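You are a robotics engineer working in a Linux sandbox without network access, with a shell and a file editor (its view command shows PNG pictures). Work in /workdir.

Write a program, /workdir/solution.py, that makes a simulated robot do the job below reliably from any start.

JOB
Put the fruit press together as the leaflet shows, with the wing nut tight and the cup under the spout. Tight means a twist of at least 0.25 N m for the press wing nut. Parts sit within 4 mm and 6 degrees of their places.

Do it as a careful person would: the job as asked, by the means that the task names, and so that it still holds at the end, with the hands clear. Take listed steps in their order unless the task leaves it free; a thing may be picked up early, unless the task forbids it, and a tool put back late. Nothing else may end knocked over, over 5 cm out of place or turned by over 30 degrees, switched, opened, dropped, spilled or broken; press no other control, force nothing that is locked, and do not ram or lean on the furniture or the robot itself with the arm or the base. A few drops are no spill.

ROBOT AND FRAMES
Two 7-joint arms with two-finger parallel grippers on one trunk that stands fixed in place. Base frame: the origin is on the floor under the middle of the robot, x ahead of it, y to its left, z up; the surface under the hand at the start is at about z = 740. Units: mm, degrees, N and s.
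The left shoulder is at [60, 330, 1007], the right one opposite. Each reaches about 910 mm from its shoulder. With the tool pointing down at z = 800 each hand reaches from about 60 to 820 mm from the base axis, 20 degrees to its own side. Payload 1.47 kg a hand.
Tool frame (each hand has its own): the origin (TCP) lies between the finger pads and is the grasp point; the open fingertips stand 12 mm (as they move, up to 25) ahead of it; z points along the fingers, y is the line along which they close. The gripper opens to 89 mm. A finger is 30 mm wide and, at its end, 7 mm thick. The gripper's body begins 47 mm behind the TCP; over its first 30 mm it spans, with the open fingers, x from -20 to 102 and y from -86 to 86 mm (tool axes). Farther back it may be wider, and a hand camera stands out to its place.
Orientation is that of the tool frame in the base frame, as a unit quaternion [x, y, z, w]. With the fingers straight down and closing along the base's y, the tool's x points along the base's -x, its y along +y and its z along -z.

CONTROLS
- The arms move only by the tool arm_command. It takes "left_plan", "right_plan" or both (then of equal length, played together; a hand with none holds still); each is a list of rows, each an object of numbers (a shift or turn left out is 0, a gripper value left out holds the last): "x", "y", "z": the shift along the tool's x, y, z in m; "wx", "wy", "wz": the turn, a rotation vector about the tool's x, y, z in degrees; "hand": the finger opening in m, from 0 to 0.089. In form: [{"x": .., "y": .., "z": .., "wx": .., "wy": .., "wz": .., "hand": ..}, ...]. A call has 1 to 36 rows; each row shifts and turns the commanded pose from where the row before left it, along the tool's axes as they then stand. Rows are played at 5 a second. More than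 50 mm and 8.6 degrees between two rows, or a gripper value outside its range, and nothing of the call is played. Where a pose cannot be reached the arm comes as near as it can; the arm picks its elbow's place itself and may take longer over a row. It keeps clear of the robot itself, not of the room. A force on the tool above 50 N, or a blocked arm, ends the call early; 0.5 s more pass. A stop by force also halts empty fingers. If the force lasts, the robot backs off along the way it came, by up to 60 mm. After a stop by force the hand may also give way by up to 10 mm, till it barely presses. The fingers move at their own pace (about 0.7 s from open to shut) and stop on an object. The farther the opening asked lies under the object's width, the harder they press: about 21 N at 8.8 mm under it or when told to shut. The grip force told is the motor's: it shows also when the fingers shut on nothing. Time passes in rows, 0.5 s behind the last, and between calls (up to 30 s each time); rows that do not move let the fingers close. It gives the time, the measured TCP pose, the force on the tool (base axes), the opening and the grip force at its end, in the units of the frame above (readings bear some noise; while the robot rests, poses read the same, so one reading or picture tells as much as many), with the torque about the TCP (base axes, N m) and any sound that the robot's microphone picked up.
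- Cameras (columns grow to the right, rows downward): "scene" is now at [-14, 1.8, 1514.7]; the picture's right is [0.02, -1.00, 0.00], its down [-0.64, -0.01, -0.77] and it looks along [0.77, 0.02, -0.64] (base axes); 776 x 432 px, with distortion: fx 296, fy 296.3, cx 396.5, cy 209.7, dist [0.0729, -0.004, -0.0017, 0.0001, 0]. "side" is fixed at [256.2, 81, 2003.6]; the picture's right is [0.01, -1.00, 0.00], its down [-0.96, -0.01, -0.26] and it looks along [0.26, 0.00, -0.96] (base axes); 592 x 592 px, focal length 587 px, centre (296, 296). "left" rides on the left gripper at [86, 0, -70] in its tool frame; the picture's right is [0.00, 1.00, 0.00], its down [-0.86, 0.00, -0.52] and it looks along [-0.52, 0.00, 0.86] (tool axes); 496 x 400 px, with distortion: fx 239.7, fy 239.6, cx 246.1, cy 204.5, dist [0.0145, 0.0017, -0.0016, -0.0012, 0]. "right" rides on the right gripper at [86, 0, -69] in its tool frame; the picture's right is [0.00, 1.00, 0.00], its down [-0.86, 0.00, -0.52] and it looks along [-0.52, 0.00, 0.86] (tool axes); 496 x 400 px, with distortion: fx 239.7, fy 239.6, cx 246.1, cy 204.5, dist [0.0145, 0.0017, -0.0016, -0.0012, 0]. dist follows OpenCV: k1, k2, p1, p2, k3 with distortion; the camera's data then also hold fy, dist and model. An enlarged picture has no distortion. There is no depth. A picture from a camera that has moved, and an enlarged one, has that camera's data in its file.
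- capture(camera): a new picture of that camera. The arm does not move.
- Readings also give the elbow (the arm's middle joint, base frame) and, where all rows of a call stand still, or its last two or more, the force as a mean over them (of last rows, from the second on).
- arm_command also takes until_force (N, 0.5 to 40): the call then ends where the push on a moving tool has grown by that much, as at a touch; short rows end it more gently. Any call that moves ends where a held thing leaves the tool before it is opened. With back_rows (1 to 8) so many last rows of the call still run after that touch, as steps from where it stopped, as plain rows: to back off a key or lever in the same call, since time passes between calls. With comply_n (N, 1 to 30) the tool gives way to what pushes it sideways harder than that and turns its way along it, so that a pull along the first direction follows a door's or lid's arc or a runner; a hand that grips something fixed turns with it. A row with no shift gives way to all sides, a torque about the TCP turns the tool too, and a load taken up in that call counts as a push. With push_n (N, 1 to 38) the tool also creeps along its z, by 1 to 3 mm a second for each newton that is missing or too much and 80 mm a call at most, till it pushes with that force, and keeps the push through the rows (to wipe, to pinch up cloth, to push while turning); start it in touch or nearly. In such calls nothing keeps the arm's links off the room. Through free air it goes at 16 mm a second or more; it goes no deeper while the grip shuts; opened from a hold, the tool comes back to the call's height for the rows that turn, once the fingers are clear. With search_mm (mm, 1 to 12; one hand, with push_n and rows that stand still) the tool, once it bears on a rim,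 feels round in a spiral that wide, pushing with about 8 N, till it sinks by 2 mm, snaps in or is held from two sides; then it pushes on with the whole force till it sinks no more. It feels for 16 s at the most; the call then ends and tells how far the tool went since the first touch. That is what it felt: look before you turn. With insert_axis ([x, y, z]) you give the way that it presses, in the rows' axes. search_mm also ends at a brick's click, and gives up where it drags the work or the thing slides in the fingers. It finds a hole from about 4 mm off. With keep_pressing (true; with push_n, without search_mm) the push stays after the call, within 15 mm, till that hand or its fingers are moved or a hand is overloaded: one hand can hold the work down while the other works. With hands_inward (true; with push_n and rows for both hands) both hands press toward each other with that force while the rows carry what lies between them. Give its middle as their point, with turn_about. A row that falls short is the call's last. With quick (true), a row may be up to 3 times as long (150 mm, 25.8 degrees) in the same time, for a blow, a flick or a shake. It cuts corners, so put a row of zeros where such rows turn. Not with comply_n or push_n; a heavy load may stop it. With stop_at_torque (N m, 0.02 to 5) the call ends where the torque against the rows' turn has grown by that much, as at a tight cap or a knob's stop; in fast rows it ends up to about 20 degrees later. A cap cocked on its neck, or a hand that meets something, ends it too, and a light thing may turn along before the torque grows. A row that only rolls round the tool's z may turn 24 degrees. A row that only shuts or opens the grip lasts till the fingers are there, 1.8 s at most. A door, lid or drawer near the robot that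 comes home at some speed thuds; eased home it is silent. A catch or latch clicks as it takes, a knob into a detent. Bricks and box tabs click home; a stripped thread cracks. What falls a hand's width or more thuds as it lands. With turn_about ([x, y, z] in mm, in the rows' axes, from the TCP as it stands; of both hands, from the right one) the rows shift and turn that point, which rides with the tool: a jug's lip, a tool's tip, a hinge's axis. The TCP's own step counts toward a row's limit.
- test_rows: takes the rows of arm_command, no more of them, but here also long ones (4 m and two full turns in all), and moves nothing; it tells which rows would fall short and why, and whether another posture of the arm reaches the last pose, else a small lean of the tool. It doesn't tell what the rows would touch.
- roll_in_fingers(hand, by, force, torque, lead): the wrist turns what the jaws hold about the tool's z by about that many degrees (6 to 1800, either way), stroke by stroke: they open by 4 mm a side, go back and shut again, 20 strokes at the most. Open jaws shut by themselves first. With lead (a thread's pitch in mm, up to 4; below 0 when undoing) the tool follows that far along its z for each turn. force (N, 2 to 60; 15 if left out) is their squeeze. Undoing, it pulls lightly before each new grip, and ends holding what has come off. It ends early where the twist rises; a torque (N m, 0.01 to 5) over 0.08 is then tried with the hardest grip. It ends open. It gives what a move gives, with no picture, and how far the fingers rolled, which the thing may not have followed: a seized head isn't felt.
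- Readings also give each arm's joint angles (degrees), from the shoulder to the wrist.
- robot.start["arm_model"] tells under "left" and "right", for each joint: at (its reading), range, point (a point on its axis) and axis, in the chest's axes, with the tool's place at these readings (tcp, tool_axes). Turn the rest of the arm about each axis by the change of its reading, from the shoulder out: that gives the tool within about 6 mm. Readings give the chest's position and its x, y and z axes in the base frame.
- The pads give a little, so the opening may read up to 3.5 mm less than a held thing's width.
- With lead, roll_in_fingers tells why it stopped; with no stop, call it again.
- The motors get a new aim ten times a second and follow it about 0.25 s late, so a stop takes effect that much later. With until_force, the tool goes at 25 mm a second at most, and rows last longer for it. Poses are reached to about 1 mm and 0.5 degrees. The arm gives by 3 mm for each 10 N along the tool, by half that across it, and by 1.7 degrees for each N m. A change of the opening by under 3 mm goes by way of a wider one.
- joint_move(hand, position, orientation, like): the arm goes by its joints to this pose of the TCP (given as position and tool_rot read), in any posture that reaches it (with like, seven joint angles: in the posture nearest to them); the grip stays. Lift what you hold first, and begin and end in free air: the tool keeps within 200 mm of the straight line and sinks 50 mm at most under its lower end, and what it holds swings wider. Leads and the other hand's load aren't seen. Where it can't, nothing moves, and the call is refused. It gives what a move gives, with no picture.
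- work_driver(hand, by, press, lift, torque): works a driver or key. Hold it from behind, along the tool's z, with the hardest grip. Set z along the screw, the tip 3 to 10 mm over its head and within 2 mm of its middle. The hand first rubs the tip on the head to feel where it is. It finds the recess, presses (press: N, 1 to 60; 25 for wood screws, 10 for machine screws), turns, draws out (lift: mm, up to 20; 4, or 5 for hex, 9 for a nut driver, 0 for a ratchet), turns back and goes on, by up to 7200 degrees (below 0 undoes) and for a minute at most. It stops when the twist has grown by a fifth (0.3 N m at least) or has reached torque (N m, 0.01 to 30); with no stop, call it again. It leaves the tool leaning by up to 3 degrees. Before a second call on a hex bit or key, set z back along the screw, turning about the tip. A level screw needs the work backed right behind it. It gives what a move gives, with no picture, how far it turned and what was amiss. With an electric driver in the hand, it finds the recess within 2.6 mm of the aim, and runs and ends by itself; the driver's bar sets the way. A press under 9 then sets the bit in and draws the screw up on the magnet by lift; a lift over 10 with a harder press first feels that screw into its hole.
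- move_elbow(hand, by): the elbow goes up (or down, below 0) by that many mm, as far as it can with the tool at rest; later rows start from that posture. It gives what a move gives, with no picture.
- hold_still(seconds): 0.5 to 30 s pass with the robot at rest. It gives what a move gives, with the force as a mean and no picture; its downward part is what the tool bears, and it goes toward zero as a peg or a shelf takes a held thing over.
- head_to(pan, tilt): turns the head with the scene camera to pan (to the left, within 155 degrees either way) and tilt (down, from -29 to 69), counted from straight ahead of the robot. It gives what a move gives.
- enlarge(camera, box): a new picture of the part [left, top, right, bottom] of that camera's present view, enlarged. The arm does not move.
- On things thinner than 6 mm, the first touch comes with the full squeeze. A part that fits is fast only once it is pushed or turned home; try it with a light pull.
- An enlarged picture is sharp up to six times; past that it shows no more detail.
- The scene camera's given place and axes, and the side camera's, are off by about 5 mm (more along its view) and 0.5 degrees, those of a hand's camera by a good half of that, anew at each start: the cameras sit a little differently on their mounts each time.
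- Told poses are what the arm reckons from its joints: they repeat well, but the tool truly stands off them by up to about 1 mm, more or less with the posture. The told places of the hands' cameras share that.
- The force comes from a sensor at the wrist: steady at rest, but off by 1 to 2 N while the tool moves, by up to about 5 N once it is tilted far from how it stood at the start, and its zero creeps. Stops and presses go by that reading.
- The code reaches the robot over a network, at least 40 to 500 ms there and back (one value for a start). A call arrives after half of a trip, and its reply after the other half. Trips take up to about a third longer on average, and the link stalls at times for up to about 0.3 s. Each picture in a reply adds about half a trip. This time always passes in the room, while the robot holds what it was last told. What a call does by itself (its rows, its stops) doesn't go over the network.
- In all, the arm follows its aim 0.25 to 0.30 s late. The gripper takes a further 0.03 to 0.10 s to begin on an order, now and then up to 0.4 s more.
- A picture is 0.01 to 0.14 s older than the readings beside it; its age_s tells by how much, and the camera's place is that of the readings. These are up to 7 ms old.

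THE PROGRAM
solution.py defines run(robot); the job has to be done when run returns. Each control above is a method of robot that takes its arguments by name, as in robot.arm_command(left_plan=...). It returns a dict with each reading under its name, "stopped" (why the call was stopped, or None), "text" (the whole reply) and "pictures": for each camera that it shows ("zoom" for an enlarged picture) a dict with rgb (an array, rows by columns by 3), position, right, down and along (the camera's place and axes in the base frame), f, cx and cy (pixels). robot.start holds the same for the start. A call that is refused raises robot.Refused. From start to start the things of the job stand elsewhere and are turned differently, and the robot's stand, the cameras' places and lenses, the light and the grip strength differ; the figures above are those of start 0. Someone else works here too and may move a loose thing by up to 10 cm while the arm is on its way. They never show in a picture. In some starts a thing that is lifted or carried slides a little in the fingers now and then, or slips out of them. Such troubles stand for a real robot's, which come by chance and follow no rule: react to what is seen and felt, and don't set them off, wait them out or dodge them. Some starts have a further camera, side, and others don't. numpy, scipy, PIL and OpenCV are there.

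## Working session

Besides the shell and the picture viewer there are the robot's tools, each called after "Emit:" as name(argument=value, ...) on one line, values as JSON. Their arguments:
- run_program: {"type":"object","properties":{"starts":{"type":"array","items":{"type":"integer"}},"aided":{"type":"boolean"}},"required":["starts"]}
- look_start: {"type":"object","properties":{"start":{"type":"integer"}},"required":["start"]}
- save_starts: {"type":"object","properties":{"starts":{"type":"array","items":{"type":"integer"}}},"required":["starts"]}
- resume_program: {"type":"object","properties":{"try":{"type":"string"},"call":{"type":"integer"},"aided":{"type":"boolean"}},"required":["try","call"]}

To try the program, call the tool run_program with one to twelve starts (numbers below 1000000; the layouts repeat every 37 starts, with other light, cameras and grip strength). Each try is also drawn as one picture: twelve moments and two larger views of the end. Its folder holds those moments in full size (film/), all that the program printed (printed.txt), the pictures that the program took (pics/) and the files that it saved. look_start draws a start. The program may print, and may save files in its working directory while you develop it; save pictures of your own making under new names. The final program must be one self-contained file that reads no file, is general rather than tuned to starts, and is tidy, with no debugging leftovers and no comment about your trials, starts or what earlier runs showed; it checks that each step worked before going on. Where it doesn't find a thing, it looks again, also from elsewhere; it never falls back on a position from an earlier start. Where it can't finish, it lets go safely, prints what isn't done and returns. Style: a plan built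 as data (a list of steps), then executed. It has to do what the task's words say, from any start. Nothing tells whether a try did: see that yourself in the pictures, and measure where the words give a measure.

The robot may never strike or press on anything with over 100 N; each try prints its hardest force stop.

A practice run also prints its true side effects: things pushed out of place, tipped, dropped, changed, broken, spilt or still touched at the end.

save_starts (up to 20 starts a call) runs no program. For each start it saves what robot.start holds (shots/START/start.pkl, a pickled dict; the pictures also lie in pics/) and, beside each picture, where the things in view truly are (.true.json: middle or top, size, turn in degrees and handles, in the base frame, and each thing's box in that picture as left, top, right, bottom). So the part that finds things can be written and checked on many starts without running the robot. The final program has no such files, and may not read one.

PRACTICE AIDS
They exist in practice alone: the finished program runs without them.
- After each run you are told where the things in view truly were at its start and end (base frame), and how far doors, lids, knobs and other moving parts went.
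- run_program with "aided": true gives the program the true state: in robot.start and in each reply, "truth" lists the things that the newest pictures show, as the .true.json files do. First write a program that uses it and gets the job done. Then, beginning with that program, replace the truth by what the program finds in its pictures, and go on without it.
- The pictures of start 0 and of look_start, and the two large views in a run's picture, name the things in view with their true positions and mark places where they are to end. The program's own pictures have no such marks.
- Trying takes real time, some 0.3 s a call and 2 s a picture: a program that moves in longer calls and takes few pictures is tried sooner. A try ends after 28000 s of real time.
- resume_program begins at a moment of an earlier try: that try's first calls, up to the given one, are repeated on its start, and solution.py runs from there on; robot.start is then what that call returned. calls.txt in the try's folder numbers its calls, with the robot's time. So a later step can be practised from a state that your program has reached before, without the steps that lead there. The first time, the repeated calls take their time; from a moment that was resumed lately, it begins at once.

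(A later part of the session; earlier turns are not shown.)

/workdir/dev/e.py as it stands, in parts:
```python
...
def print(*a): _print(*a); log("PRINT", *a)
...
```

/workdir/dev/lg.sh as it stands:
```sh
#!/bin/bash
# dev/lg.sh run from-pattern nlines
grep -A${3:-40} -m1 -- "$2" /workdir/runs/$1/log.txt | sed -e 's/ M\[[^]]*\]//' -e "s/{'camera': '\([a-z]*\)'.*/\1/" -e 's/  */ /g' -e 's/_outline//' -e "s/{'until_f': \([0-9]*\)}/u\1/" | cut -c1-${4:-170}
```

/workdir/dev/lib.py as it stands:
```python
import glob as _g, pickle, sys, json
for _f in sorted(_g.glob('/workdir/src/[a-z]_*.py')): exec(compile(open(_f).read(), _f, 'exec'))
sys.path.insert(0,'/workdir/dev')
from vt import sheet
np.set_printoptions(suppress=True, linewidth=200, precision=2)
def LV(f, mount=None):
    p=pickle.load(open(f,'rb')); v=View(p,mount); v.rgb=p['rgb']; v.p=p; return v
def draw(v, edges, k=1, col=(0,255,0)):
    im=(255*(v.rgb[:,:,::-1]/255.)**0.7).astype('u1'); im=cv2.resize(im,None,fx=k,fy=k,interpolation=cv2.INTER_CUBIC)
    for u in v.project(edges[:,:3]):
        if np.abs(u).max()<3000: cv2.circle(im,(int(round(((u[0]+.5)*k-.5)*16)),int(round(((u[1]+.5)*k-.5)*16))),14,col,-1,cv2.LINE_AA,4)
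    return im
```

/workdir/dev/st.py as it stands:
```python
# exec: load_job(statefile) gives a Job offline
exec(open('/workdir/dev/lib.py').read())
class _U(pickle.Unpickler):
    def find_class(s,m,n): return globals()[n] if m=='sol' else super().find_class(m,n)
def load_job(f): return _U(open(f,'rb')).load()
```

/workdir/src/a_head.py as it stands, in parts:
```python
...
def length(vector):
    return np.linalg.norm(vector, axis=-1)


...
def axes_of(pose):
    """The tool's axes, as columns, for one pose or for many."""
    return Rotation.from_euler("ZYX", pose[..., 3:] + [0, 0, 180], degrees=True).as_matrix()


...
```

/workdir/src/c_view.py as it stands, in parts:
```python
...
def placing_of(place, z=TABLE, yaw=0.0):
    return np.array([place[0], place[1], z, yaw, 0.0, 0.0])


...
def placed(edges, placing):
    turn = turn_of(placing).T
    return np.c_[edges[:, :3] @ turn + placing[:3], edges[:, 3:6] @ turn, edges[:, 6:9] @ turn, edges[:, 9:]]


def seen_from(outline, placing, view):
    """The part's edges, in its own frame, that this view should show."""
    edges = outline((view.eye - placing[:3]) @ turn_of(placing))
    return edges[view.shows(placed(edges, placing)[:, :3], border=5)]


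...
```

```bash
cd /workdir && cat src/c_view.py src/c_z_shapes.py
```

```text
# ---------------------------------------------------------------------------- pictures

class View:
    """A picture with the camera that took it."""

    def __init__(self, picture, mount=None):
        self.image = np.log(np.ascontiguousarray(picture["rgb"], np.float32) + 12)
        self.size = np.array(self.image.shape[1::-1])
        tint = (self.image - self.image.mean(-1, keepdims=True)).reshape(-1, 3)
        greyish = tint[length(tint) < 0.2]
        if len(greyish):
            self.image -= np.median(greyish, axis=0)
        self.focal = np.array([picture["f"], picture.get("fy", picture["f"])])
        self.centre = np.array([picture["cx"], picture["cy"]])
        self.distortion = picture.get("dist")
        axes = np.array([picture["right"], picture["down"], picture["along"]], float).T
        self.told = np.array(picture["position"], float), Rotation.from_matrix(axes).as_matrix()
        self.remount(np.zeros(6) if mount is None else mount)

    def remount(self, mount):
        """Corrects the told camera by a shift and a turn along its own axes."""
        eye, axes = self.told
        self.eye = eye + axes @ mount[:3]
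        self.axes = axes @ Rotation.from_rotvec(mount[3:], degrees=True).as_matrix()

    def project(self, points):
        local = (points - self.eye) @ self.axes
        depth = np.maximum(local[..., 2], 1e-3)
        x, y = np.clip(local[..., 0] / depth, -3, 3), np.clip(local[..., 1] / depth, -3, 3)
        if self.distortion is not None:
            k1, k2, p1, p2 = self.distortion[:4]
            r2 = x * x + y * y
            gain = 1 + k1 * r2 + k2 * r2 * r2
            x, y = (x * gain + 2 * p1 * x * y + p2 * (r2 + 2 * x * x),
                    y * gain + p1 * (r2 + 2 * y * y) + 2 * p2 * x * y)
        return np.stack([x, y], -1) * self.focal + self.centre

    def shows(self, points, border=2):
        pixels = self.project(points)
        return ((pixels >= border) & (pixels <= self.size - 1 - border)).all(-1)

    def grain(self, point):
        """The size of a pixel at that point."""
        return float(length(point - self.eye) / self.focal[0])

    def colours(self, points, blur=0.0):
        """Logarithmic, white-balanced colours at a grid of points."""
        pixels = self.project(points).astype(np.float32)
        image = cv2.GaussianBlur(self.image, (0, 0), blur) if blur > 0.5 else self.image
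        return cv2.remap(image, pixels[..., 0], pixels[..., 1], cv2.INTER_LINEAR,
                         borderMode=cv2.BORDER_REPLICATE)

    def box_round(self, points):
        """A box for enlarge that holds these points."""
        pixels = np.clip(self.project(points), 0, self.size)
        half = self.size * np.clip((np.ptp(pixels, axis=0) / self.size).max(), 1 / 6, 1) / 2
        middle = np.clip((pixels.max(0) + pixels.min(0)) / 2, half, self.size - half)
        return [int(round(edge)) for edge in (*(middle - half), *(middle + half))]


# An outline is an array of edge points, one a row: point, tangent, normal and shade. The shade is
# the change of colour to expect along the normal. A placing is an array [x, y, z, yaw, pitch, roll]
# of a part's foot, upright at zero.

ANY = np.zeros(3)
LIGHTER = np.array([0.4, 0.35, 0.25])
REDDER = np.array([0.8, -0.1, -0.7])
DARKER, GREYER = -LIGHTER, -REDDER


def circle(radius, z, shade=ANY, spacing=3.0):
    angles = np.linspace(0, 360, int(np.clip(2 * np.pi * radius / spacing, 24, 90)), endpoint=False)
    out = heading(angles)
    return np.c_[radius * out + z * UP, heading(angles + 90), out, np.tile(shade, (len(out), 1))]


def band(inner, outer, z):
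    return np.vstack([circle(radius, z) for radius in np.linspace(inner, outer, 4)])


def line(start, end, normal, shade=ANY, spacing=4.0):
    start, end = np.array(start, float), np.array(end, float)
    points = np.linspace(start, end, max(2, round(length(end - start) / spacing) + 1))
    return np.c_[points, np.tile([*unit(end - start), *normal, *shade], (len(points), 1))]


def rectangle(half_x, half_y, z, shade=ANY, corner=2.5, spacing=3.0):
    x, y = half_x - corner, half_y - corner
    return np.vstack([edge for s in (1, -1) for edge in (
        line((-x, s * half_y, z), (x, s * half_y, z), (0, s, 0), shade, spacing),
        line((s * half_x, -y, z), (s * half_x, y, z), (s, 0, 0), shade, min(spacing, y / 2)))])


def facing(edges, eye):
    """The edges whose wall is turned toward the eye."""
    return edges[dot(edges[:, 6:9], unit(eye - edges[:, :3])) > 0.06]


def averted(edges, eye):
    return edges[dot(edges[:, 6:9], unit(eye - edges[:, :3])) <= 0.06]


def placing_of(place, z=TABLE, yaw=0.0):
    return np.array([place[0], place[1], z, yaw, 0.0, 0.0])


def turn_of(placing):
    return Rotation.from_euler("ZYX", placing[3:], degrees=True).as_matrix()


def placed(edges, placing):
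    turn = turn_of(placing).T
    return np.c_[edges[:, :3] @ turn + placing[:3], edges[:, 3:6] @ turn, edges[:, 6:9] @ turn, edges[:, 9:]]


def seen_from(outline, placing, view):
    """The part's edges, in its own frame, that this view should show."""
    edges = outline((view.eye - placing[:3]) @ turn_of(placing))
    return edges[view.shows(placed(edges, placing)[:, :3], border=5)]


def trace(view, edges, span):
    """For each edge point, the ray (camera axes) to the clearest edge near it, and its contrast."""
    points, tangents, normals, shades = edges[:, :3], edges[:, 3:6], edges[:, 6:9], edges[:, None, 9:]
    width = max(view.grain(points.mean(0)), span / 10)
    across = np.arange(-math.ceil(2 * span / width) - 5, math.ceil(2 * span / width) + 6) * width / 2
    colours = np.mean([view.colours((points + along * tangents)[:, None] + across[:, None] * normals[:, None])
                       for along in np.linspace(-1.2, 1.2, 5)], axis=0)
    slope = gaussian_filter1d(colours, 1.8, axis=1, order=1)[:, 4:-4] * 4.5
    across = across[4:-4]
    contrast = np.where(shades.any(-1), dot(shades, slope), length(slope) / math.sqrt(3))
    before, middle, after = contrast[:, :-2], contrast[:, 1:-1], contrast[:, 2:]
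    peaks = np.where((middle >= before) & (middle > after), np.maximum(middle, 0), 0)
    best = np.arange(len(edges)), np.argmax(np.sqrt(peaks) * np.exp(-(across[1:-1] / span) ** 2), axis=1)
    bend = np.minimum(before[best] + after[best] - 2 * middle[best], -1e-6)
    offset = across[1:-1][best[1]] + np.clip((before[best] - after[best]) / (2 * bend), -1, 1) * width / 2
    return unit(points + offset[:, None] * normals - view.eye) @ view.axes, peaks[best]


def fit(views, outline, guess, freedom, spans=(3.0, 1.5, 0.8), mount=None):
    """Fits an outline to the pictures.

    freedom tells how far the placing may be off, along its own heading and in its angles. With
    mount, the views' camera mount is fitted too. Gives the placing, the share of the edges that
    were found in place, and the mount.
    """
    scale = np.r_[freedom, np.zeros(6) if mount is None else (2.5, 2.5, 3.5, 0.35, 0.35, 0.35)]
    free = scale > 0
    flat = turn_of(guess * [1, 1, 1, 1, 0, 0])

    def unpack(values):
        change = np.zeros(12)
        change[free] = values * scale[free]
        for view in views if mount is not None else ():
            view.remount(mount + change[6:])
        return guess + np.r_[flat @ change[:3], change[3:6]], change[6:]

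    def misses(values, matches):
        placing, gaps = unpack(values)[0], []
        for view, edges, rays in matches:
            edges = placed(edges, placing)
            gaps.append(dot(edges[:, :3] - view.eye, unit(np.cross(rays @ view.axes.T, edges[:, 3:6]))))
        return np.concatenate(gaps)

    def errors(values, matches, span):
        gaps = misses(values, matches) / (0.3 * span)
        return np.r_[np.sign(gaps) * np.sqrt(np.log1p(gaps ** 2)), values]

    values = np.zeros(free.sum())
    for span in spans:
        placing, matches, expected = unpack(values)[0], [], 0
        for view in views:
            edges = seen_from(outline, placing, view)
            expected += len(edges)
            if len(edges):
                rays, contrast = trace(view, placed(edges, placing), span)
                matches.append((view, edges[contrast > 0.04], rays[contrast > 0.04]))
        if sum(len(edges) for _, edges, _ in matches) < 12:
            return guess, 0.0, mount
        values = least_squares(errors, values, args=(matches, span), max_nfev=25).x
    share = (np.abs(misses(values, matches)) < 0.5).sum() / expected
    placing, change = unpack(values)
    return placing, share, None if mount is None else mount + change


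def ramp(value, zero, one):
    return np.clip((value - zero) / (one - zero), 0, 1)


class Plan:
    """A view redrawn from above at one height, as layers that marks can be slid over."""

    def __init__(self, view, centre, z, half, step):
        xs, ys = (np.arange(-reach, reach + step, step) for reach in np.broadcast_to(half, 2))
        self.points = np.stack(np.broadcast_arrays(centre[0] + xs[:, None], centre[1] + ys, z), -1)
        self.step = step
        self.seen = view.shows(self.points)
        colours = view.colours(self.points, 0.5 * step / view.grain(at(centre, z)))
        warmth, redness = colours[..., 0] - colours[..., 2], colours[..., 0] - colours[..., 1]
        hue, light = redness / np.maximum(warmth, 0.1), colours.mean(-1)
        relief = light - cv2.blur(light, (round(110 / step),) * 2)
        red = ramp(redness, 0.4, 0.7) * ramp(hue, 0.65, 0.85)
        wood = ramp(warmth, 0.25, 0.5) * (1 - red)
        dx, dy = np.gradient(cv2.GaussianBlur(colours, (0, 0), 0.7), axis=(0, 1))
        power = dot(dx, dx) + dot(dy, dy) + 0.003
        self.layers = {
            "red": red, "wood": wood, "pale": wood * ramp(hue, 0.5, 0.4), "brown": wood * ramp(hue, 0.4, 0.5),
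            "grey": ramp(np.ptp(colours, axis=-1), 0.45, 0.25),
            "dark": ramp(relief, -0.25, -0.65), "bright": ramp(relief, 0.03, 0.22),
            "square": (dot(dx, dx) - dot(dy, dy)) / power, "skew": 2 * dot(dx, dy) / power,
        }

    def total(self, layer, marks, weights=1.0):
        """At each place, the sum of a layer over these marks, set off from that place."""
        if layer == "edge":
            double = 2 * np.radians(bearing(marks[:, 6:9]))
            return self.total("square", marks, np.cos(double)) + self.total("skew", marks, np.sin(double))
        values = 1 - self.layers[layer[4:]] if layer.startswith("not ") else self.layers[layer]
        cells = np.round(marks[:, :2] / self.step).astype(int)
        reach = np.abs(cells).max(0)
        kernel = np.zeros(2 * reach + 1, np.float32)
        np.add.at(kernel, tuple((cells + reach).T), weights)
        return cv2.filter2D((values * self.seen).astype(np.float32), -1, kernel, borderType=cv2.BORDER_CONSTANT)


def sightings(view, shape, centre, half, z=TABLE):
    """The placings near the centre at which the view shows the shape's marks, with their scores."""
    size = max(length(marks[:, :2]).max() for _, marks in shape.marks)
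    step = max(2.0, size / 55)
    levels = {level for _, marks in shape.marks for level in marks[:, 2].round()}
    plans = {level: Plan(view, centre, z + level, np.add(half, size), step) for level in levels}
    scores = []
    for yaw in shape.yaws:
        score = 1.0
        for layer, marks in shape.marks:
            turned, heights = placed(marks, placing_of((0, 0), 0, yaw)), marks[:, 2].round()
            total = sum(plans[level].total(layer, turned[heights == level]) for level in set(heights))
            score = score * np.maximum(total / len(marks), 0)
        scores.append(score)
    points, best = next(iter(plans.values())).points[..., :2], np.max(scores, axis=0)
    best *= (np.abs(points - centre[:2]) <= half).all(-1)
    found = []
    while best.max() > shape.least_score:
        cell = np.unravel_index(best.argmax(), best.shape)
        yaw = shape.yaws[np.argmax([score[cell] for score in scores])]
        found.append((best[cell], placing_of(points[cell], z, yaw)))
        best *= length(points - points[cell]) > 1.5 * shape.radius
    return found


# ---------------------------------------------------------------------------- the things

@dataclass
class Shape:
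    """A thing's size and looks: an outline to measure it by, marks (layer, points) to find it by."""
    radius: float
    height: float
    outline: Callable
    marks: list
    least_score: float
    yaws: Sequence = (0.0,)
    half: tuple = (0.0, 0.0)

    def solid(self, placing):
        radius = 0.0 if any(self.half) else self.radius
        return Prism(placing, placing[2] + self.height, radius, self.half, placing[3])


def drum(radius, low, high, eye, shade=ANY):
    """The edges of an upright cylinder; the shade is that of its silhouette."""
    top = circle(radius, high, shade)
    return np.vstack([averted(top, eye), facing(circle(radius, low, shade), eye),
                      facing(circle(radius - 0.4, high, DARKER), eye)])


def plate_outline(eye):
    return np.vstack([drum(57, 0, 15, eye, GREYER), circle(25.2, 40), circle(7.4, 40, LIGHTER, 1.5)])


def spacer_outline(eye):
    return np.vstack([drum(26, 0, 30, eye, GREYER), circle(7.2, 28, LIGHTER, 1.5)])


def hoop_outline(eye):
    inner_top, inner_foot = circle(58, 14.5, REDDER), circle(58, 0, REDDER)
    return np.vstack([drum(83, 0, 14.5, eye, GREYER), facing(inner_top, eye), averted(inner_foot, eye)])


def washer_outline(eye):
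    return np.vstack([circle(22, 11.7), circle(8.4, 11.5, spacing=1.5)])


def cup_outline(eye):
    return np.vstack([circle(27, 52, DARKER), circle(23.9, 52, LIGHTER)])


def nut_outline(eye):
    hub, foot = circle(16.3, 24.3, LIGHTER, 2), circle(16.3, 0, LIGHTER, 2)
    edges = [averted(hub[np.abs(hub[:, 1]) > 9], eye), facing(foot[np.abs(foot[:, 1]) > 9], eye),
             circle(7.4, 24.3, LIGHTER, 1.5)]
    for z, seen in ((30.5, averted), (11.5, facing)):
        for end in (1, -1):
            edges.append(seen(placed(rectangle(15, 4.3, z, LIGHTER), placing_of((30 * end, 0), 0)), eye))
    edges = np.vstack(edges)
    return edges[(np.abs(edges[:, 0]) > 20) | (length(edges[:, :2]) < 16.4) & (edges[:, 2] != 30.5)]


def slat_outline(eye):
    sides = [line((14.5 * u, 5 * v, 45), (14.5 * u, 5 * v, 110), unit(np.array([u, v, 0.0])))
             for u in (1, -1) for v in (1, -1) if (u * eye[0] > 14.5) != (v * eye[1] > 5)]
    return np.vstack([rectangle(14.3, 4.8, 114, spacing=2), *sides])


def rack_outline(eye):
    return np.vstack([averted(rectangle(120.8, 88.5, 19, GREYER), eye),
                      facing(rectangle(120.8, 88.5, 0, GREYER), eye)])


def ring_outline(eye):
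    """The ring of pockets, the tray's rim and the spindle's tip, with the foot on the table."""
    side = np.vstack([line((79.6, -17, 94.2), (79.6, 17, 94.2), (1, 0, 0), DARKER),
                      line((60.35, -12, 94.2), (60.35, 12, 94.2), (1, 0, 0), LIGHTER)])
    return np.vstack([*(placed(side, placing_of((0, 0), 0, 30 * k)) for k in range(12)),
                      circle(4.9, SPINDLE_TOP - TABLE, DARKER)])


def tray_outline(eye):
    return np.vstack([ring_outline(eye), averted(circle(100, 88.3, GREYER), eye)])


def leaflet_edges(grow, shade=ANY):
    heights = np.linspace(20, 240, 5)
    sides = [line((0.577 * z - 4, s * (211 + grow), z), (0.577 * z + 4, s * (211 + grow), z), (0, s, 0), shade)
             for z in heights for s in (1, -1)]
    ends = [line((0.577 * z, -200, z), (0.577 * z, 200, z), (s, 0, 0), shade, 25)
            for z, s in ((2 - grow, -1), (260 + grow, 1))]
    return np.vstack(sides + ends)


WING = line((20, 0, 24), (40, 0, 24), (0, 1, 0))
NUT_PLAN = nut_outline(1000 * UP) * [1, 1, 0, *[1] * 9] + [0, 0, 24, *[0] * 9]
BOARD_CENTRE = placing_of((37.5, 0), 0)
SHAPES = {
    "tray": Shape(100, 235, tray_outline, [
        ("red", band(15, 50, 88)), ("red", band(60, 92, 88)), ("not red", band(122, 130, 88)),
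        ("edge", circle(99, 88))], 0.3),
    "board": Shape(200, 16, None, [
        ("wood", line((168, -90, 16), (168, 90, 16), (1, 0, 0))),
        ("not wood", placed(rectangle(152, 115, 16), BOARD_CENTRE)),
        ("edge", placed(rectangle(142.5, 105, 16), BOARD_CENTRE))], 0.05, range(0, 360, 2)),
    "plate": Shape(57, 40, plate_outline, [
        ("wood", band(10, 50, 15)), ("not pale", band(10, 50, 15)), ("not wood", band(70, 76, 15)),
        ("edge", np.vstack([circle(57, 15), circle(25, 40), circle(7.5, 40)]))], 0.35),
    "spacer": Shape(26, 30, spacer_outline, [
        ("pale", band(12, 22, 30)), ("not bright", band(0, 4, 30)),
        ("edge", circle(26, 30)), ("edge", circle(8, 30))], 0.42),
    "hoop": Shape(83, 15, hoop_outline, [
        ("red", band(62, 79, 15)), ("not red", band(5, 38, 15)),
        ("edge", np.vstack([circle(83, 15), circle(58, 15)]))], 0.4),
    "washer": Shape(22.5, 12, washer_outline, [
        ("grey", band(10, 21, 12)), ("not dark", band(12, 19, 12)),
        ("edge", circle(22.3, 12)), ("edge", circle(8, 12))], 0.36),
    "cup": Shape(27, 52, cup_outline, [
        ("grey", band(5, 25, 52)), ("bright", circle(25.5, 52)),
        ("edge", np.vstack([circle(28, 52), circle(23, 52)]))], 0.55),
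    "nut": Shape(46, 32, nut_outline, [
        ("dark", band(4, 13, 24)), ("grey", band(4, 13, 24)),
        ("dark", WING), ("dark", placed(WING, placing_of((0, 0), 0, 180))),
        ("not dark", rectangle(58, 36, 24)), ("edge", NUT_PLAN)], 0.45, range(0, 180, 10)),
    "slat": Shape(15, 115, slat_outline, [], 1.0, half=(14.5, 5)),
    "rack": Shape(150, 19, rack_outline, [
        ("wood", np.vstack([rectangle(110, 78, 19), rectangle(60, 40, 19)])),
        ("not wood", rectangle(138, 106, 19)), ("edge", rectangle(121, 88.5, 19))],
        0.12, range(0, 180, 3), (121, 89)),
    "leaflet": Shape(230, 260, None, [
        ("bright", leaflet_edges(-8)), ("grey", leaflet_edges(-8)), ("not bright", leaflet_edges(10))],
        0.5, range(-21, 22, 3)),
}


def spot(views, shape, centre, half, z=TABLE):
    """The different placings at which the views show the shape, the clearest first."""
    found = []
    seen = [sighting for view in views for sighting in sightings(view, shape, centre, half, z)]
    for _, placing in sorted(seen, key=lambda sighting: -sighting[0]):
        if all(length(placing[:2] - other[:2]) > 1.5 * shape.radius for other in found):
            found.append(placing)
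    return found
```

```bash
cd /workdir && ls runs/020_start0/*.pkl | tr '\n' ' ' | sed 's#runs/020_start0/##g'; echo; grep -n "#17[0-9] \|#18[0-9] \|fit slat" runs/020_start0/log.txt | sed -e 's/ M\[[^]]*\]//' -e 's/  */ /g' | cut -c1-200 | tail -50
```

```text
h047.pkl h059.pkl h074.pkl h089.pkl h104.pkl h116.pkl h132.pkl h144.pkl h156.pkl h168.pkl h180.pkl h193.pkl h197.pkl p006.pkl p007.pkl p011.pkl p013.pkl p015.pkl p020.pkl p022.pkl p024.pkl p028.pkl p029.pkl p030.pkl p033.pkl p035.pkl p040.pkl p042.pkl p047.pkl p052.pkl p054.pkl p059.pkl p067.pkl p069.pkl p074.pkl p082.pkl p084.pkl p089.pkl p097.pkl p099.pkl p104.pkl p109.pkl p111.pkl p116.pkl p121.pkl p123.pkl p125.pkl p127.pkl p132.pkl p137.pkl p139.pkl p144.pkl p149.pkl p151.pkl p156.pkl p161.pkl p163.pkl p168.pkl p173.pkl p175.pkl p180.pkl p188.pkl p193.pkl p197.pkl p204.pkl p205.pkl p206.pkl p209.pkl p211.pkl p213.pkl p221.pkl p222.pkl p223.pkl p226.pkl p228.pkl p230.pkl state_109.pkl state_121.pkl state_137.pkl state_149.pkl state_161.pkl state_173.pkl state_35.pkl state_50.pkl state_62.pkl state_77.pkl state_92.pkl 
129: fit slat_outline [534.2 352.9 746. 86.3 -0.1 -0.2] moved [-1.9 -1. 0. -4.7] share 0.49
140: fit slat_outline [618.4 98.6 816. 359.5 0.3 -0.1] moved [ 0.1 0.3 0. -0.1] share 1.00
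146: fit slat_outline [535.9 413.9 746. 88. -0. -0.3] moved [ 0.8 0. 0. -3. ] share 0.43
157: fit slat_outline [653.7 108. 816. 389.1 -0.7 -0.2] moved [ 0.3 0.5 0. -0.5] share 0.99
163: fit slat_outline [534.9 474. 746. 94.8 -0. 0.4] moved [0.9 0. 0. 3.8] share 0.39
170: fit slat_outline [523. 471.5 746. 91.3 0.3 -0.1] moved [-0.1 -0.3 0. -0.5] share 0.89
181: fit slat_outline [679.2 132.4 816. 419.6 0.3 -0.1] moved [-0. -0.5 0. 0. ] share 0.99
187: fit slat_outline [521. 531. 746. 91.6 0.4 -0.1] moved [-0.2 -0.7 0. -0.2] share 0.94
198: fit slat_outline [689.1 167.3 816. 449.6 0.5 -0. ] moved [ 0.3 -0.5 0. 0. ] share 0.80
204: fit slat_outline [593.5 353.4 746. 92. 0.3 -0.1] moved [ 0.7 -0.5 0. 0.2] share 1.00
215: fit slat_outline [679.1 203.4 816. 482. -0.4 0. ] moved [-0.6 0.5 0. 2.4] share 0.67
221: fit slat_outline [591.3 413.5 746. 91.8 0.4 -0.1] moved [ 0.4 -0.4 0. 0.1] share 1.00
228: #170 t346 l n8 {'until_f': 6} p[654.6, 229.2, 939.2] e[-30.6 0.1 0.2] F[-0.3, 0.4, 0.7] w10.0 row 8: TOUCH 
229: #171 t347 l n1 p[654.8, 228.3, 939.1] e[-30.6 0.1 0.2] F[-0.1, 0.4, 0.3] w19.2 
230: #172 t348 l n2 p[654.6, 228.9, 967.7] e[-30.6 -0.1 0.1] F[-0.2, 0.2, 0.3] w19.2 
231: #173 enlarge {'camera': 'left', 'box': [174, 152, 326, 275]}
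232: fit slat_outline [654.5 229.3 816. 509.6 0. 0. ] moved [0.2 0.6 0. 0. ] share 0.74
236: #174 t355 l n22 p[588.6, 473.7, 894.3] e[91.9 -0.1 0.2] F[-0.2, 0.3, 0.1] w34.0 
237: #175 enlarge {'camera': 'left', 'box': [172, 153, 328, 279]}
238: fit slat_outline [589.4 473.3 746. 92. 0.3 -0.1] moved [ 0.4 -0.5 0. 0.2] share 0.99
239: #176 t357 l n5 {'until_f': 4} p[589.5, 473.5, 870.0] e[91.8 -0.1 0.2] F[0.0, 0.2, 0.4] w34.0 
240: #177 t358 l n1 p[589.5, 473.6, 870.2] e[91.8 -0.1 0.2] F[0.0, 0.3, 0.3] w10.0 
241: #178 t359 l n2 p[589.9, 474.0, 896.8] e[91.8 -0.1 0.1] F[-0.2, 0.4, -0.2] w10.0 
242: #179 t362 l n13 p[618.8, 237.8, 1072.8] e[-0.2 -0.1 -0.1] F[-0.1, 0.3, -0.3] w10.0 
243: #180 enlarge {'camera': 'left', 'box': [147, 144, 356, 313]}
244: #181 t365 l n7 p[619.3, 238.0, 972.5] e[-0.1 -0.1 -0.1] F[0.1, 0.2, 0.1] w10.0 
245: #182 t367 l n8 {'until_f': 6} p[619.1, 238.0, 954.3] e[-0.1 -0.1 -0.1] F[-0.2, 0.6, -0.2] w10.0 row 6: TOUCH 
246: #183 t385 l n2 {'push_n': 6, 'search_': 7} p[615.4, 241.6, 937.1] e[-0.2 -0.3 0.1] F[-0.8, -3.1, 6.0] w10.4 ['the left tool went since the first touch: [-4.0, 3.5, -3.1]']
247: #184 t386 l n1 {'until_f': 6} p[615.4, 242.2, 936.9] e[-0.5 -0.5 0.1] F[0.1, -3.5, 4.8] w10.4 
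248: #185 t388 l n1 p[615.5, 242.6, 936.8] e[-0.3 -0.5 -0.1] F[0.1, 0.3, 0.0] w19.2 
249: #186 t389 l n2 p[614.2, 245.1, 960.6] e[-0.5 -0.1 0.8] F[0.1, 0.5, 0.0] w19.2 
251: #187 t395 l n20 p[586.5, 533.8, 894.8] e[92.3 -0.1 0.1] F[-0.1, 0.4, 0.2] w34.0 
252: #188 enlarge {'camera': 'left', 'box': [173, 153, 328, 279]}
253: fit slat_outline [586.4 533.5 746. 89.3 0.3 -0.1] moved [-0.7 -0.3 0. -2.5] share 0.83
254: #189 t397 l n5 {'until_f': 4} p[585.7, 534.6, 870.1] e[89.5 -0.1 0.2] F[0.1, 0.6, 0.2] w34.0 
281: fit slat_outline [587.4 534.5 746. 92.7 0.3 -0. ] moved [ 2.2 3.8 0. -0.3] share 0.59
300: fit slat_outline [587.4 532.5 746. 91.4 0.1 -0.4] moved [ 2.2 1.8 0. -1.6] share 0.64
```

```bash
cd /workdir && cat > tmp/ih.py <<'P'
exec(open('/workdir/dev/lib.py').read())
ims=[]
for run,n in [(a.split(':')[0],int(a.split(':')[1])) for a in sys.argv[1:]]:
    load,off,kind,mount,pose=pickle.load(open(f'runs/{run}/h{n:03d}.pkl','rb'))
    v=LV(f'runs/{run}/p{n:03d}.pkl',mount)
    pts=pose[:3]+load@axes_of(pose).T
    print(run,n,kind,pose.round(1),off.round(1), 'centre',pts.mean(0).round(1))
    for t in v.p['truth'] or []:
        if 'slat' in t['name'] and length(np.array(t['centre'])-pts.mean(0))<25: print('   ',t)
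    ims.append(draw(v,pts,1))
cv2.imwrite('tmp/s.png',np.hstack(ims))
P
python3 tmp/ih.py 020_start0:180 020_start9:190
```

```text
020_start0 180 slat [ 618.8  237.8 1072.8   -0.2   -0.1   -0.1] [ -0.3   0.  124.2] centre [ 619.2  237.7 1006.1]
    {'name': 'press slat', 'centre': [620.0, 238.0, 1006.0], 'size': [29.0, 10.0, 115.0], 'yaw': 180.0, 'tilt': 0, 'foot_top_z': [949.0, 1064.0]}
020_start9 190 slat [ 740.   -25.6 1077.9   75.3  -38.3   -0.1] [ -6.7   0.  129.5] centre [ 741.4  -18.7 1005.9]
    {'name': 'press slat', 'centre': [741.0, -18.0, 1006.0], 'size': [29.0, 10.0, 115.0], 'yaw': 75.0, 'tilt': 1, 'foot_top_z': [948.0, 1063.0]}
```

View /workdir/tmp/s.png

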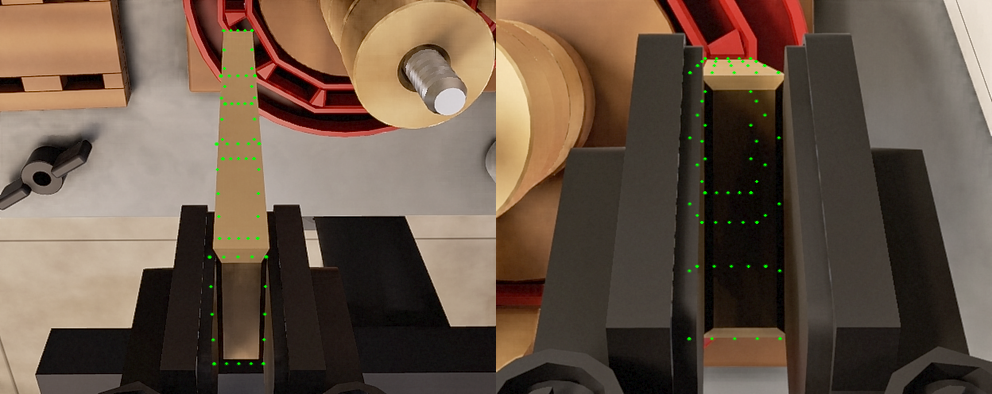

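```bash
cd /workdir && dev/lg.sh 020_start9 "#188 " 16 220; python3 - <<'P'
exec(open('/workdir/dev/lib.py').read())
for run,n in (('020_start0',188),('020_start0',173),('020_start0',180)):
    p=pickle.load(open(f'runs/{run}/p{n:03d}.pkl','rb'))
    print(n)
    for t in p['truth']:
        print('  ',t)
P
```

```text
 #188 t474 r n2 p[622.5, 211.7, 901.4] e[ 83.7 -38. -0.1] F[-0.3, 0.8, 0.1] w10.0 
 #189 t478 r n14 p[740.0, -25.6, 1077.9] e[ 75.3 -38.3 -0.1] F[0.1, 0.7, 0.1] w10.0 
 #190 enlarge right
 #191 t481 r n7 p[740.4, -25.5, 976.9] e[ 75.2 -38.3 -0. ] F[-0.1, 0.6, 0.0] w10.0 
 #192 t484 r n8 u6 p[739.9, -26.1, 957.3] e[ 75.2 -38.1 0.1] F[0.0, 0.6, -1.0] w10.0 row 7: TOUCH 
 #193 t502 r n2 {'push_n': 6, 'search_': 7} p[741.5, -19.6, 943.6] e[ 74.5 -37.8 -0.2] F[-2.4, -1.6, 6.5] w10.0 ['the right tool went since the first touch: [1.2, 6.7, -1.6]']
 #194 t504 r n1 u6 p[741.6, -19.7, 943.6] e[ 74.5 -37.9 -0.3] F[-2.0, -1.9, 6.4] w10.0 
 #195 t505 r n1 p[741.4, -19.9, 943.4] e[ 74.5 -38. -0.2] F[-0.1, 0.5, 0.1] w18.8 
 #196 t508 r n2 p[741.5, -18.5, 965.1] e[ 74.5 -38. -0.2] F[-0.2, 0.7, 0.3] w18.8 
PRINT stand slat 7 in its pocket: the right hand did not arrive: it fell short
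 #197 t512 r n13 p[532.4, -113.7, 1130.4] e[74.2 -0.2 -0.1] F[-0.2, -0.1, 0.3] w18.8 
 #198 joint_move {'hand': 'right', 'position': [187.0, -602.0, 1200.0]}
 #199 joint_move {'hand': 'left', 'position': [578.0, 377.0, 1130.0]}
 #200 t522 l n8 p[708.1, 389.7, 895.9] e[83.3 -0.1 0.1] F[-0.2, -0.1, -0.1] w34.0 
 #201 enlarge left
 fit slat [707.7 389.7 746. 83.6 0.2 -0. ] moved [-0.7 0.5 0. 0.2] share 0.99
 #202 t524 l n6 u4 p[707.8, 390.9, 870.1] e[83.8 0. 0.2] F[-0.3, 0.5, -0.4] w34.0 
188
   {'name': 'fruit press base', 'centre': [618.0, 132.0, 857.0], 'size': [285.0, 210.0, 235.0], 'yaw': -90.0, 'tilt': 0, 'foot_top_z': [740.0, 975.0]}
   {'name': 'press slat', 'centre': [689.0, 169.0, 873.0], 'size': [29.0, 10.0, 115.0], 'yaw': 90.0, 'tilt': 0, 'foot_top_z': [816.0, 931.0]}
   {'name': 'press slat', 'centre': [679.0, 134.0, 873.0], 'size': [29.0, 10.0, 115.0], 'yaw': -120.0, 'tilt': 0, 'foot_top_z': [816.0, 931.0]}
   {'name': 'press slat', 'centre': [653.0, 109.0, 873.0], 'size': [29.0, 10.0, 115.0], 'yaw': -150.0, 'tilt': 0, 'foot_top_z': [816.0, 931.0]}
   {'name': 'press slat', 'centre': [618.0, 100.0, 873.0], 'size': [29.0, 10.0, 115.0], 'yaw': 180.0, 'tilt': 0, 'foot_top_z': [816.0, 931.0]}
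   {'name': 'press slat', 'centre': [586.0, 535.0, 803.0], 'size': [29.0, 10.0, 115.0], 'yaw': -88.0, 'tilt': 0, 'foot_top_z': [746.0, 861.0]}
   {'name': 'press slat', 'centre': [619.0, 239.0, 873.0], 'size': [29.0, 10.0, 115.0], 'yaw': 180.0, 'tilt': 0, 'foot_top_z': [816.0, 931.0]}
   {'name': 'press slat', 'centre': [654.0, 230.0, 873.0], 'size': [29.0, 10.0, 115.0], 'yaw': 150.0, 'tilt': 0, 'foot_top_z': [816.0, 931.0]}
   {'name': 'press slat', 'centre': [680.0, 204.0, 873.0], 'size': [29.0, 10.0, 115.0], 'yaw': 120.0, 'tilt': 0, 'foot_top_z': [816.0, 931.0]}
   {'name': 'press slat', 'centre': [652.0, 537.0, 803.0], 'size': [29.0, 10.0, 115.0], 'yaw': -88.0, 'tilt': 0, 'foot_top_z': [746.0, 861.0]}
   {'name': 'press slat', 'centre': [654.0, 477.0, 803.0], 'size': [29.0, 10.0, 115.0], 'yaw': -88.0, 'tilt': 0, 'foot_top_z': [746.0, 861.0]}
   {'name': 'press slat', 'centre': [656.0, 417.0, 803.0], 'size': [29.0, 10.0, 115.0], 'yaw': -88.0, 'tilt': 0, 'foot_top_z': [746.0, 861.0]}
   {'name': 'press slat', 'centre': [659.0, 357.0, 803.0], 'size': [29.0, 10.0, 115.0], 'yaw': -88.0, 'tilt': 0, 'foot_top_z': [746.0, 861.0]}
   {'name': 'pressing plate', 'centre': [619.0, 170.0, 836.0], 'size': [114.0, 114.0, 40.0], 'yaw': 0.0, 'tilt': 0, 'foot_top_z': [816.0, 856.0]}
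   {'name': 'spacer block', 'centre': [619.0, 170.0, 871.0], 'size': [52.0, 52.0, 30.0], 'yaw': 16.0, 'tilt': 0, 'foot_top_z': [856.0, 886.0]}
   {'name': 'spacer block', 'centre': [619.0, 170.0, 901.0], 'size': [52.0, 52.0, 30.0], 'yaw': 174.0, 'tilt': 0, 'foot_top_z': [886.0, 916.0]}
173
   {'name': 'fruit press base', 'centre': [618.0, 132.0, 857.0], 'size': [285.0, 210.0, 235.0], 'yaw': -90.0, 'tilt': 0, 'foot_top_z': [740.0, 975.0]}
   {'name': 'press slat', 'centre': [689.0, 169.0, 873.0], 'size': [29.0, 10.0, 115.0], 'yaw': 90.0, 'tilt': 0, 'foot_top_z': [816.0, 931.0]}
   {'name': 'press slat', 'centre': [679.0, 134.0, 873.0], 'size': [29.0, 10.0, 115.0], 'yaw': -120.0, 'tilt': 0, 'foot_top_z': [816.0, 931.0]}
   {'name': 'press slat', 'centre': [653.0, 109.0, 873.0], 'size': [29.0, 10.0, 115.0], 'yaw': -150.0, 'tilt': 0, 'foot_top_z': [816.0, 931.0]}
   {'name': 'press slat', 'centre': [618.0, 100.0, 873.0], 'size': [29.0, 10.0, 115.0], 'yaw': 180.0, 'tilt': 0, 'foot_top_z': [816.0, 931.0]}
   {'name': 'press slat', 'centre': [586.0, 535.0, 803.0], 'size': [29.0, 10.0, 115.0], 'yaw': -88.0, 'tilt': 0, 'foot_top_z': [746.0, 861.0]}
   {'name': 'press slat', 'centre': [588.0, 475.0, 803.0], 'size': [29.0, 10.0, 115.0], 'yaw': -88.0, 'tilt': 0, 'foot_top_z': [746.0, 861.0]}
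   {'name': 'press slat', 'centre': [654.0, 230.0, 873.0], 'size': [29.0, 10.0, 115.0], 'yaw': 150.0, 'tilt': 0, 'foot_top_z': [816.0, 931.0]}
   {'name': 'press slat', 'centre': [680.0, 204.0, 873.0], 'size': [29.0, 10.0, 115.0], 'yaw': 120.0, 'tilt': 0, 'foot_top_z': [816.0, 931.0]}
   {'name': 'press slat', 'centre': [652.0, 537.0, 803.0], 'size': [29.0, 10.0, 115.0], 'yaw': -88.0, 'tilt': 0, 'foot_top_z': [746.0, 861.0]}
   {'name': 'press slat', 'centre': [654.0, 477.0, 803.0], 'size': [29.0, 10.0, 115.0], 'yaw': -88.0, 'tilt': 0, 'foot_top_z': [746.0, 861.0]}
   {'name': 'press slat', 'centre': [656.0, 417.0, 803.0], 'size': [29.0, 10.0, 115.0], 'yaw': -88.0, 'tilt': 0, 'foot_top_z': [746.0, 861.0]}
   {'name': 'press slat', 'centre': [659.0, 357.0, 803.0], 'size': [29.0, 10.0, 115.0], 'yaw': -88.0, 'tilt': 0, 'foot_top_z': [746.0, 861.0]}
   {'name': 'pressing plate', 'centre': [619.0, 170.0, 836.0], 'size': [114.0, 114.0, 40.0], 'yaw': 0.0, 'tilt': 0, 'foot_top_z': [816.0, 856.0]}
   {'name': 'spacer block', 'centre': [619.0, 170.0, 871.0], 'size': [52.0, 52.0, 30.0], 'yaw': 16.0, 'tilt': 0, 'foot_top_z': [856.0, 886.0]}
   {'name': 'spacer block', 'centre': [619.0, 170.0, 901.0], 'size': [52.0, 52.0, 30.0], 'yaw': 174.0, 'tilt': 0, 'foot_top_z': [886.0, 916.0]}
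180
   {'name': 'fruit press base', 'centre': [618.0, 132.0, 857.0], 'size': [285.0, 210.0, 235.0], 'yaw': -90.0, 'tilt': 0, 'foot_top_z': [740.0, 975.0]}
   {'name': 'press slat', 'centre': [689.0, 169.0, 873.0], 'size': [29.0, 10.0, 115.0], 'yaw': 90.0, 'tilt': 0, 'foot_top_z': [816.0, 931.0]}
   {'name': 'press slat', 'centre': [679.0, 134.0, 873.0], 'size': [29.0, 10.0, 115.0], 'yaw': -120.0, 'tilt': 0, 'foot_top_z': [816.0, 931.0]}
   {'name': 'press slat', 'centre': [653.0, 109.0, 873.0], 'size': [29.0, 10.0, 115.0], 'yaw': -150.0, 'tilt': 0, 'foot_top_z': [816.0, 931.0]}
   {'name': 'press slat', 'centre': [618.0, 100.0, 873.0], 'size': [29.0, 10.0, 115.0], 'yaw': 180.0, 'tilt': 0, 'foot_top_z': [816.0, 931.0]}
   {'name': 'press slat', 'centre': [586.0, 535.0, 803.0], 'size': [29.0, 10.0, 115.0], 'yaw': -88.0, 'tilt': 0, 'foot_top_z': [746.0, 861.0]}
   {'name': 'press slat', 'centre': [620.0, 238.0, 1006.0], 'size': [29.0, 10.0, 115.0], 'yaw': 180.0, 'tilt': 0, 'foot_top_z': [949.0, 1064.0]}
   {'name': 'press slat', 'centre': [654.0, 230.0, 873.0], 'size': [29.0, 10.0, 115.0], 'yaw': 150.0, 'tilt': 0, 'foot_top_z': [816.0, 931.0]}
   {'name': 'press slat', 'centre': [680.0, 204.0, 873.0], 'size': [29.0, 10.0, 115.0], 'yaw': 120.0, 'tilt': 0, 'foot_top_z': [816.0, 931.0]}
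   {'name': 'press slat', 'centre': [652.0, 537.0, 803.0], 'size': [29.0, 10.0, 115.0], 'yaw': -88.0, 'tilt': 0, 'foot_top_z': [746.0, 861.0]}
   {'name': 'press slat', 'centre': [654.0, 477.0, 803.0], 'size': [29.0, 10.0, 115.0], 'yaw': -88.0, 'tilt': 0, 'foot_top_z': [746.0, 861.0]}
   {'name': 'press slat', 'centre': [656.0, 417.0, 803.0], 'size': [29.0, 10.0, 115.0], 'yaw': -88.0, 'tilt': 0, 'foot_top_z': [746.0, 861.0]}
   {'name': 'press slat', 'centre': [659.0, 357.0, 803.0], 'size': [29.0, 10.0, 115.0], 'yaw': -88.0, 'tilt': 0, 'foot_top_z': [746.0, 861.0]}
   {'name': 'pressing plate', 'centre': [619.0, 170.0, 836.0], 'size': [114.0, 114.0, 40.0], 'yaw': 0.0, 'tilt': 0, 'foot_top_z': [816.0, 856.0]}
   {'name': 'spacer block', 'centre': [619.0, 170.0, 871.0], 'size': [52.0, 52.0, 30.0], 'yaw': 16.0, 'tilt': 0, 'foot_top_z': [856.0, 886.0]}
   {'name': 'spacer block', 'centre': [619.0, 170.0, 901.0], 'size': [52.0, 52.0, 30.0], 'yaw': 174.0, 'tilt': 0, 'foot_top_z': [886.0, 916.0]}
```

```bash
cd /workdir && dev/lg.sh 020_start0 "== stand slat 1 " 14 200; dev/lg.sh 020_start0 "== stand slat 3 " 14 200; python3 - <<'P'
exec(open('/workdir/dev/st.py').read())
for n in (28,97,99,111,123,125,127):
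    p=pickle.load(open(f'runs/020_start0/p{n:03d}.pkl','rb'))
    print(n,[ (t['centre'][:2],t['yaw'],t['tilt']) for t in p['truth'] if 'slat' in t['name'] and t['centre'][2]<830][:12])
for s in (35,109,137):
    j=load_job(f'runs/020_start0/state_{s}.pkl'); print(s,j.bench.rack)
j=load_job('runs/020_start0/state_109.pkl'); m=j.bench.arms[0].mount
v=LV('runs/020_start0/p097.pkl',m); a=draw(v,placed(seen_from(rack_outline,j.bench.rack,v),j.bench.rack),1)
v=LV('runs/020_start0/p099.pkl',m); pl=placing_of((534.2,352.9),746,86.3); b=draw(v,placed(seen_from(slat_outline,pl,v),pl),1)
cv2.imwrite('tmp/s.png',np.hstack([a,b]))
P
```

```text
== stand slat 1 in its pocket
 #93 t197 r n8 p[447.1, 16.8, 1129.9] e[40.3 -0.2 0.2] F[-0.1, -0.7, -0.6] w71.6 
 #94 joint_move {'hand': 'right', 'position': [332.0, -457.0, 1200.0]}
 #95 joint_move {'hand': 'left', 'position': [568.0, 439.0, 1130.0]}
 #96 t203 l n4 p[590.1, 443.6, 1029.4] e[12.3 -0. 0.1] F[-0.1, 0.0, 0.2] w72.0 
 #97 capture left
 fit rack [600.6 445.1 740. 91. 0. 0. ] moved [ 2.7 -0.6 0. 1. ] share 0.33
 #98 t208 l n11 p[535.9, 354.0, 895.2] e[90.6 0. -0.2] F[0.2, 0.6, 0.1] w34.0 
 #99 enlarge left
 fit slat [534.2 352.9 746. 86.3 -0.1 -0.2] moved [-1.9 -1. 0. -4.7] share 0.49
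 #100 t210 l n6 u4 p[534.1, 353.1, 869.4] e[86.4 -0.1 0.1] F[0.2, 0.3, 0.3] w34.0 
 #101 t212 l n1 p[532.4, 353.7, 869.7] e[87.2 0. 0.8] F[-4.1, 0.0, 2.3] w11.2 
 #102 t213 l n2 p[533.9, 353.1, 896.0] e[86.4 0. 0.2] F[0.1, 0.2, -0.3] w10.0 
 #103 t217 l n17 p[618.7, 98.7, 1072.2] e[-0.3 -0. -0.1] F[-0.1, 0.6, 0.0] w10.0 
 #104 enlarge left
== stand slat 3 in its pocket
 #122 t254 l n18 p[533.3, 473.9, 894.8] e[91.1 -0.1 -0.1] F[0.0, 0.5, 0.2] w34.0 
 #123 enlarge left
 fit slat [534.9 474. 746. 94.8 -0. 0.4] moved [0.9 0. 0. 3.8] share 0.39
 #124 t257 l n11 p[600.6, 445.3, 1029.7] e[12.1 0. -0.1] F[0.0, 0.4, 0.1] w34.0 
 #125 capture left
 fit rack [590. 443.8 740. 91.8 0. 0. ] moved [ 0.2 0.2 0. -1.2] share 0.52
PRINT stand slat 3 in its pocket: the slat is not where it was
 #126 t262 l n11 p[522.8, 471.6, 894.8] e[91.9 -0.2 -0.2] F[-0.1, 0.4, 0.3] w34.0 
 #127 enlarge left
 fit slat [523. 471.5 746. 91.3 0.3 -0.1] moved [-0.1 -0.3 0. -0.5] share 0.89
 #128 t264 l n5 u4 p[523.5, 472.0, 869.4] e[91.3 -0.2 0.3] F[-0.2, 0.2, 0.3] w34.0 
 #129 t265 l n1 p[523.3, 472.0, 869.4] e[91.3 0.4 0.2] F[-0.4, 0.2, 0.2] w10.0 
 #130 t266 l n2 p[523.7, 472.1, 895.5] e[91.3 0.4 0.2] F[-0.2, 0.1, -0.4] w10.0 
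 #131 t271 l n16 p[705.1, 157.2, 971.0] e[59.7 0.4 0.1] F[-0.1, 0.2, -0.2] w10.0 
28 [([518.0, 534.0], -89.0, 0), ([520.0, 474.0], -89.0, 0), ([521.0, 414.0], -89.0, 0), ([522.0, 354.0], -89.0, 0), ([584.0, 535.0], -89.0, 0), ([585.0, 475.0], -89.0, 0), ([587.0, 415.0], -89.0, 0), ([588.0, 355.0], -89.0, 0), ([650.0, 537.0], -89.0, 0), ([651.0, 477.0], -89.0, 0), ([653.0, 417.0], -89.0, 0), ([654.0, 357.0], -89.0, 0)]
97 [([518.0, 534.0], -89.0, 0), ([520.0, 474.0], -89.0, 0), ([521.0, 414.0], -89.0, 0), ([522.0, 354.0], -89.0, 0), ([584.0, 535.0], -89.0, 0), ([585.0, 475.0], -89.0, 0), ([587.0, 415.0], -89.0, 0), ([588.0, 355.0], -89.0, 0), ([650.0, 537.0], -89.0, 0), ([651.0, 477.0], -89.0, 0), ([653.0, 417.0], -89.0, 0), ([654.0, 357.0], -89.0, 0)]
99 [([518.0, 534.0], -89.0, 0), ([520.0, 474.0], -89.0, 0), ([521.0, 414.0], -89.0, 0), ([522.0, 354.0], -89.0, 0), ([584.0, 535.0], -89.0, 0), ([585.0, 475.0], -89.0, 0), ([587.0, 415.0], -89.0, 0), ([588.0, 355.0], -89.0, 0), ([650.0, 537.0], -89.0, 0), ([651.0, 477.0], -89.0, 0), ([653.0, 417.0], -89.0, 0), ([654.0, 357.0], -89.0, 0)]
111 [([520.0, 532.0], -88.0, 0), ([522.0, 472.0], -88.0, 0), ([524.0, 412.0], -88.0, 0), ([586.0, 535.0], -88.0, 0), ([588.0, 475.0], -88.0, 0), ([590.0, 415.0], -88.0, 0), ([592.0, 355.0], -88.0, 0), ([651.0, 537.0], -88.0, 0), ([654.0, 477.0], -88.0, 0), ([656.0, 417.0], -88.0, 0), ([658.0, 357.0], -88.0, 0)]
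123 [([520.0, 532.0], -88.0, 0), ([522.0, 472.0], -88.0, 0), ([586.0, 535.0], -88.0, 0), ([588.0, 475.0], -88.0, 0), ([590.0, 415.0], -88.0, 0), ([593.0, 355.0], -88.0, 0), ([652.0, 537.0], -88.0, 0), ([654.0, 477.0], -88.0, 0), ([656.0, 417.0], -88.0, 0), ([659.0, 357.0], -88.0, 0)]
125 [([520.0, 532.0], -88.0, 0), ([522.0, 472.0], -88.0, 0), ([586.0, 535.0], -88.0, 0), ([588.0, 475.0], -88.0, 0), ([590.0, 415.0], -88.0, 0), ([593.0, 355.0], -88.0, 0), ([652.0, 537.0], -88.0, 0), ([654.0, 477.0], -88.0, 0), ([656.0, 417.0], -88.0, 0), ([659.0, 357.0], -88.0, 0)]
127 [([520.0, 532.0], -88.0, 0), ([522.0, 472.0], -88.0, 0), ([586.0, 535.0], -88.0, 0), ([588.0, 475.0], -88.0, 0), ([590.0, 415.0], -88.0, 0), ([593.0, 355.0], -88.0, 0), ([652.0, 537.0], -88.0, 0), ([654.0, 477.0], -88.0, 0), ([656.0, 417.0], -88.0, 0), ([659.0, 357.0], -88.0, 0)]
35 [589.9  443.95 740.    90.     0.     0.  ]
109 [600.57 445.08 740.    91.     0.     0.  ]
137 [589.96 443.83 740.    91.79   0.     0.  ]Traceback (most recent call last):
  File "<stdin>", line 10, in <module>
    return _nx.concatenate(arrs, 1, dtype=dtype, casting=casting)
           ~~~~~~~~~~~~~~~^^^^^^^^^^^^^^^^^^^^^^^^^^^^^^^^^^^^^^^
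ValueError: all the input array dimensions except for the concatenation axis must match exactly, but along dimension 0, the array at index 0 has size 400 and the array at index 1 has size 394
```

View /workdir/tmp/s.png

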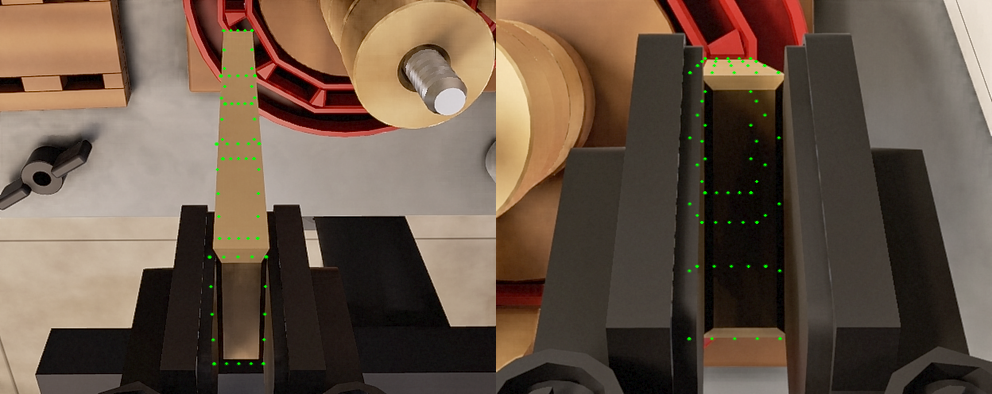

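```bash
cd /workdir && python3 - <<'P'
exec(open('/workdir/dev/st.py').read())
j=load_job('runs/020_start0/state_109.pkl'); m=j.bench.arms[0].mount
v=LV('runs/020_start0/p097.pkl',m); a=draw(v,placed(seen_from(rack_outline,j.bench.rack,v),j.bench.rack),1.4)
v=LV('runs/020_start0/p099.pkl',m); pl=placing_of((534.2,352.9),746,86.3); b=draw(v,placed(seen_from(slat_outline,pl,v),pl),1.4)
cv2.imwrite('tmp/s.png',np.hstack([a[:550],b[:550]]))
P
```

```text
(no output)
```

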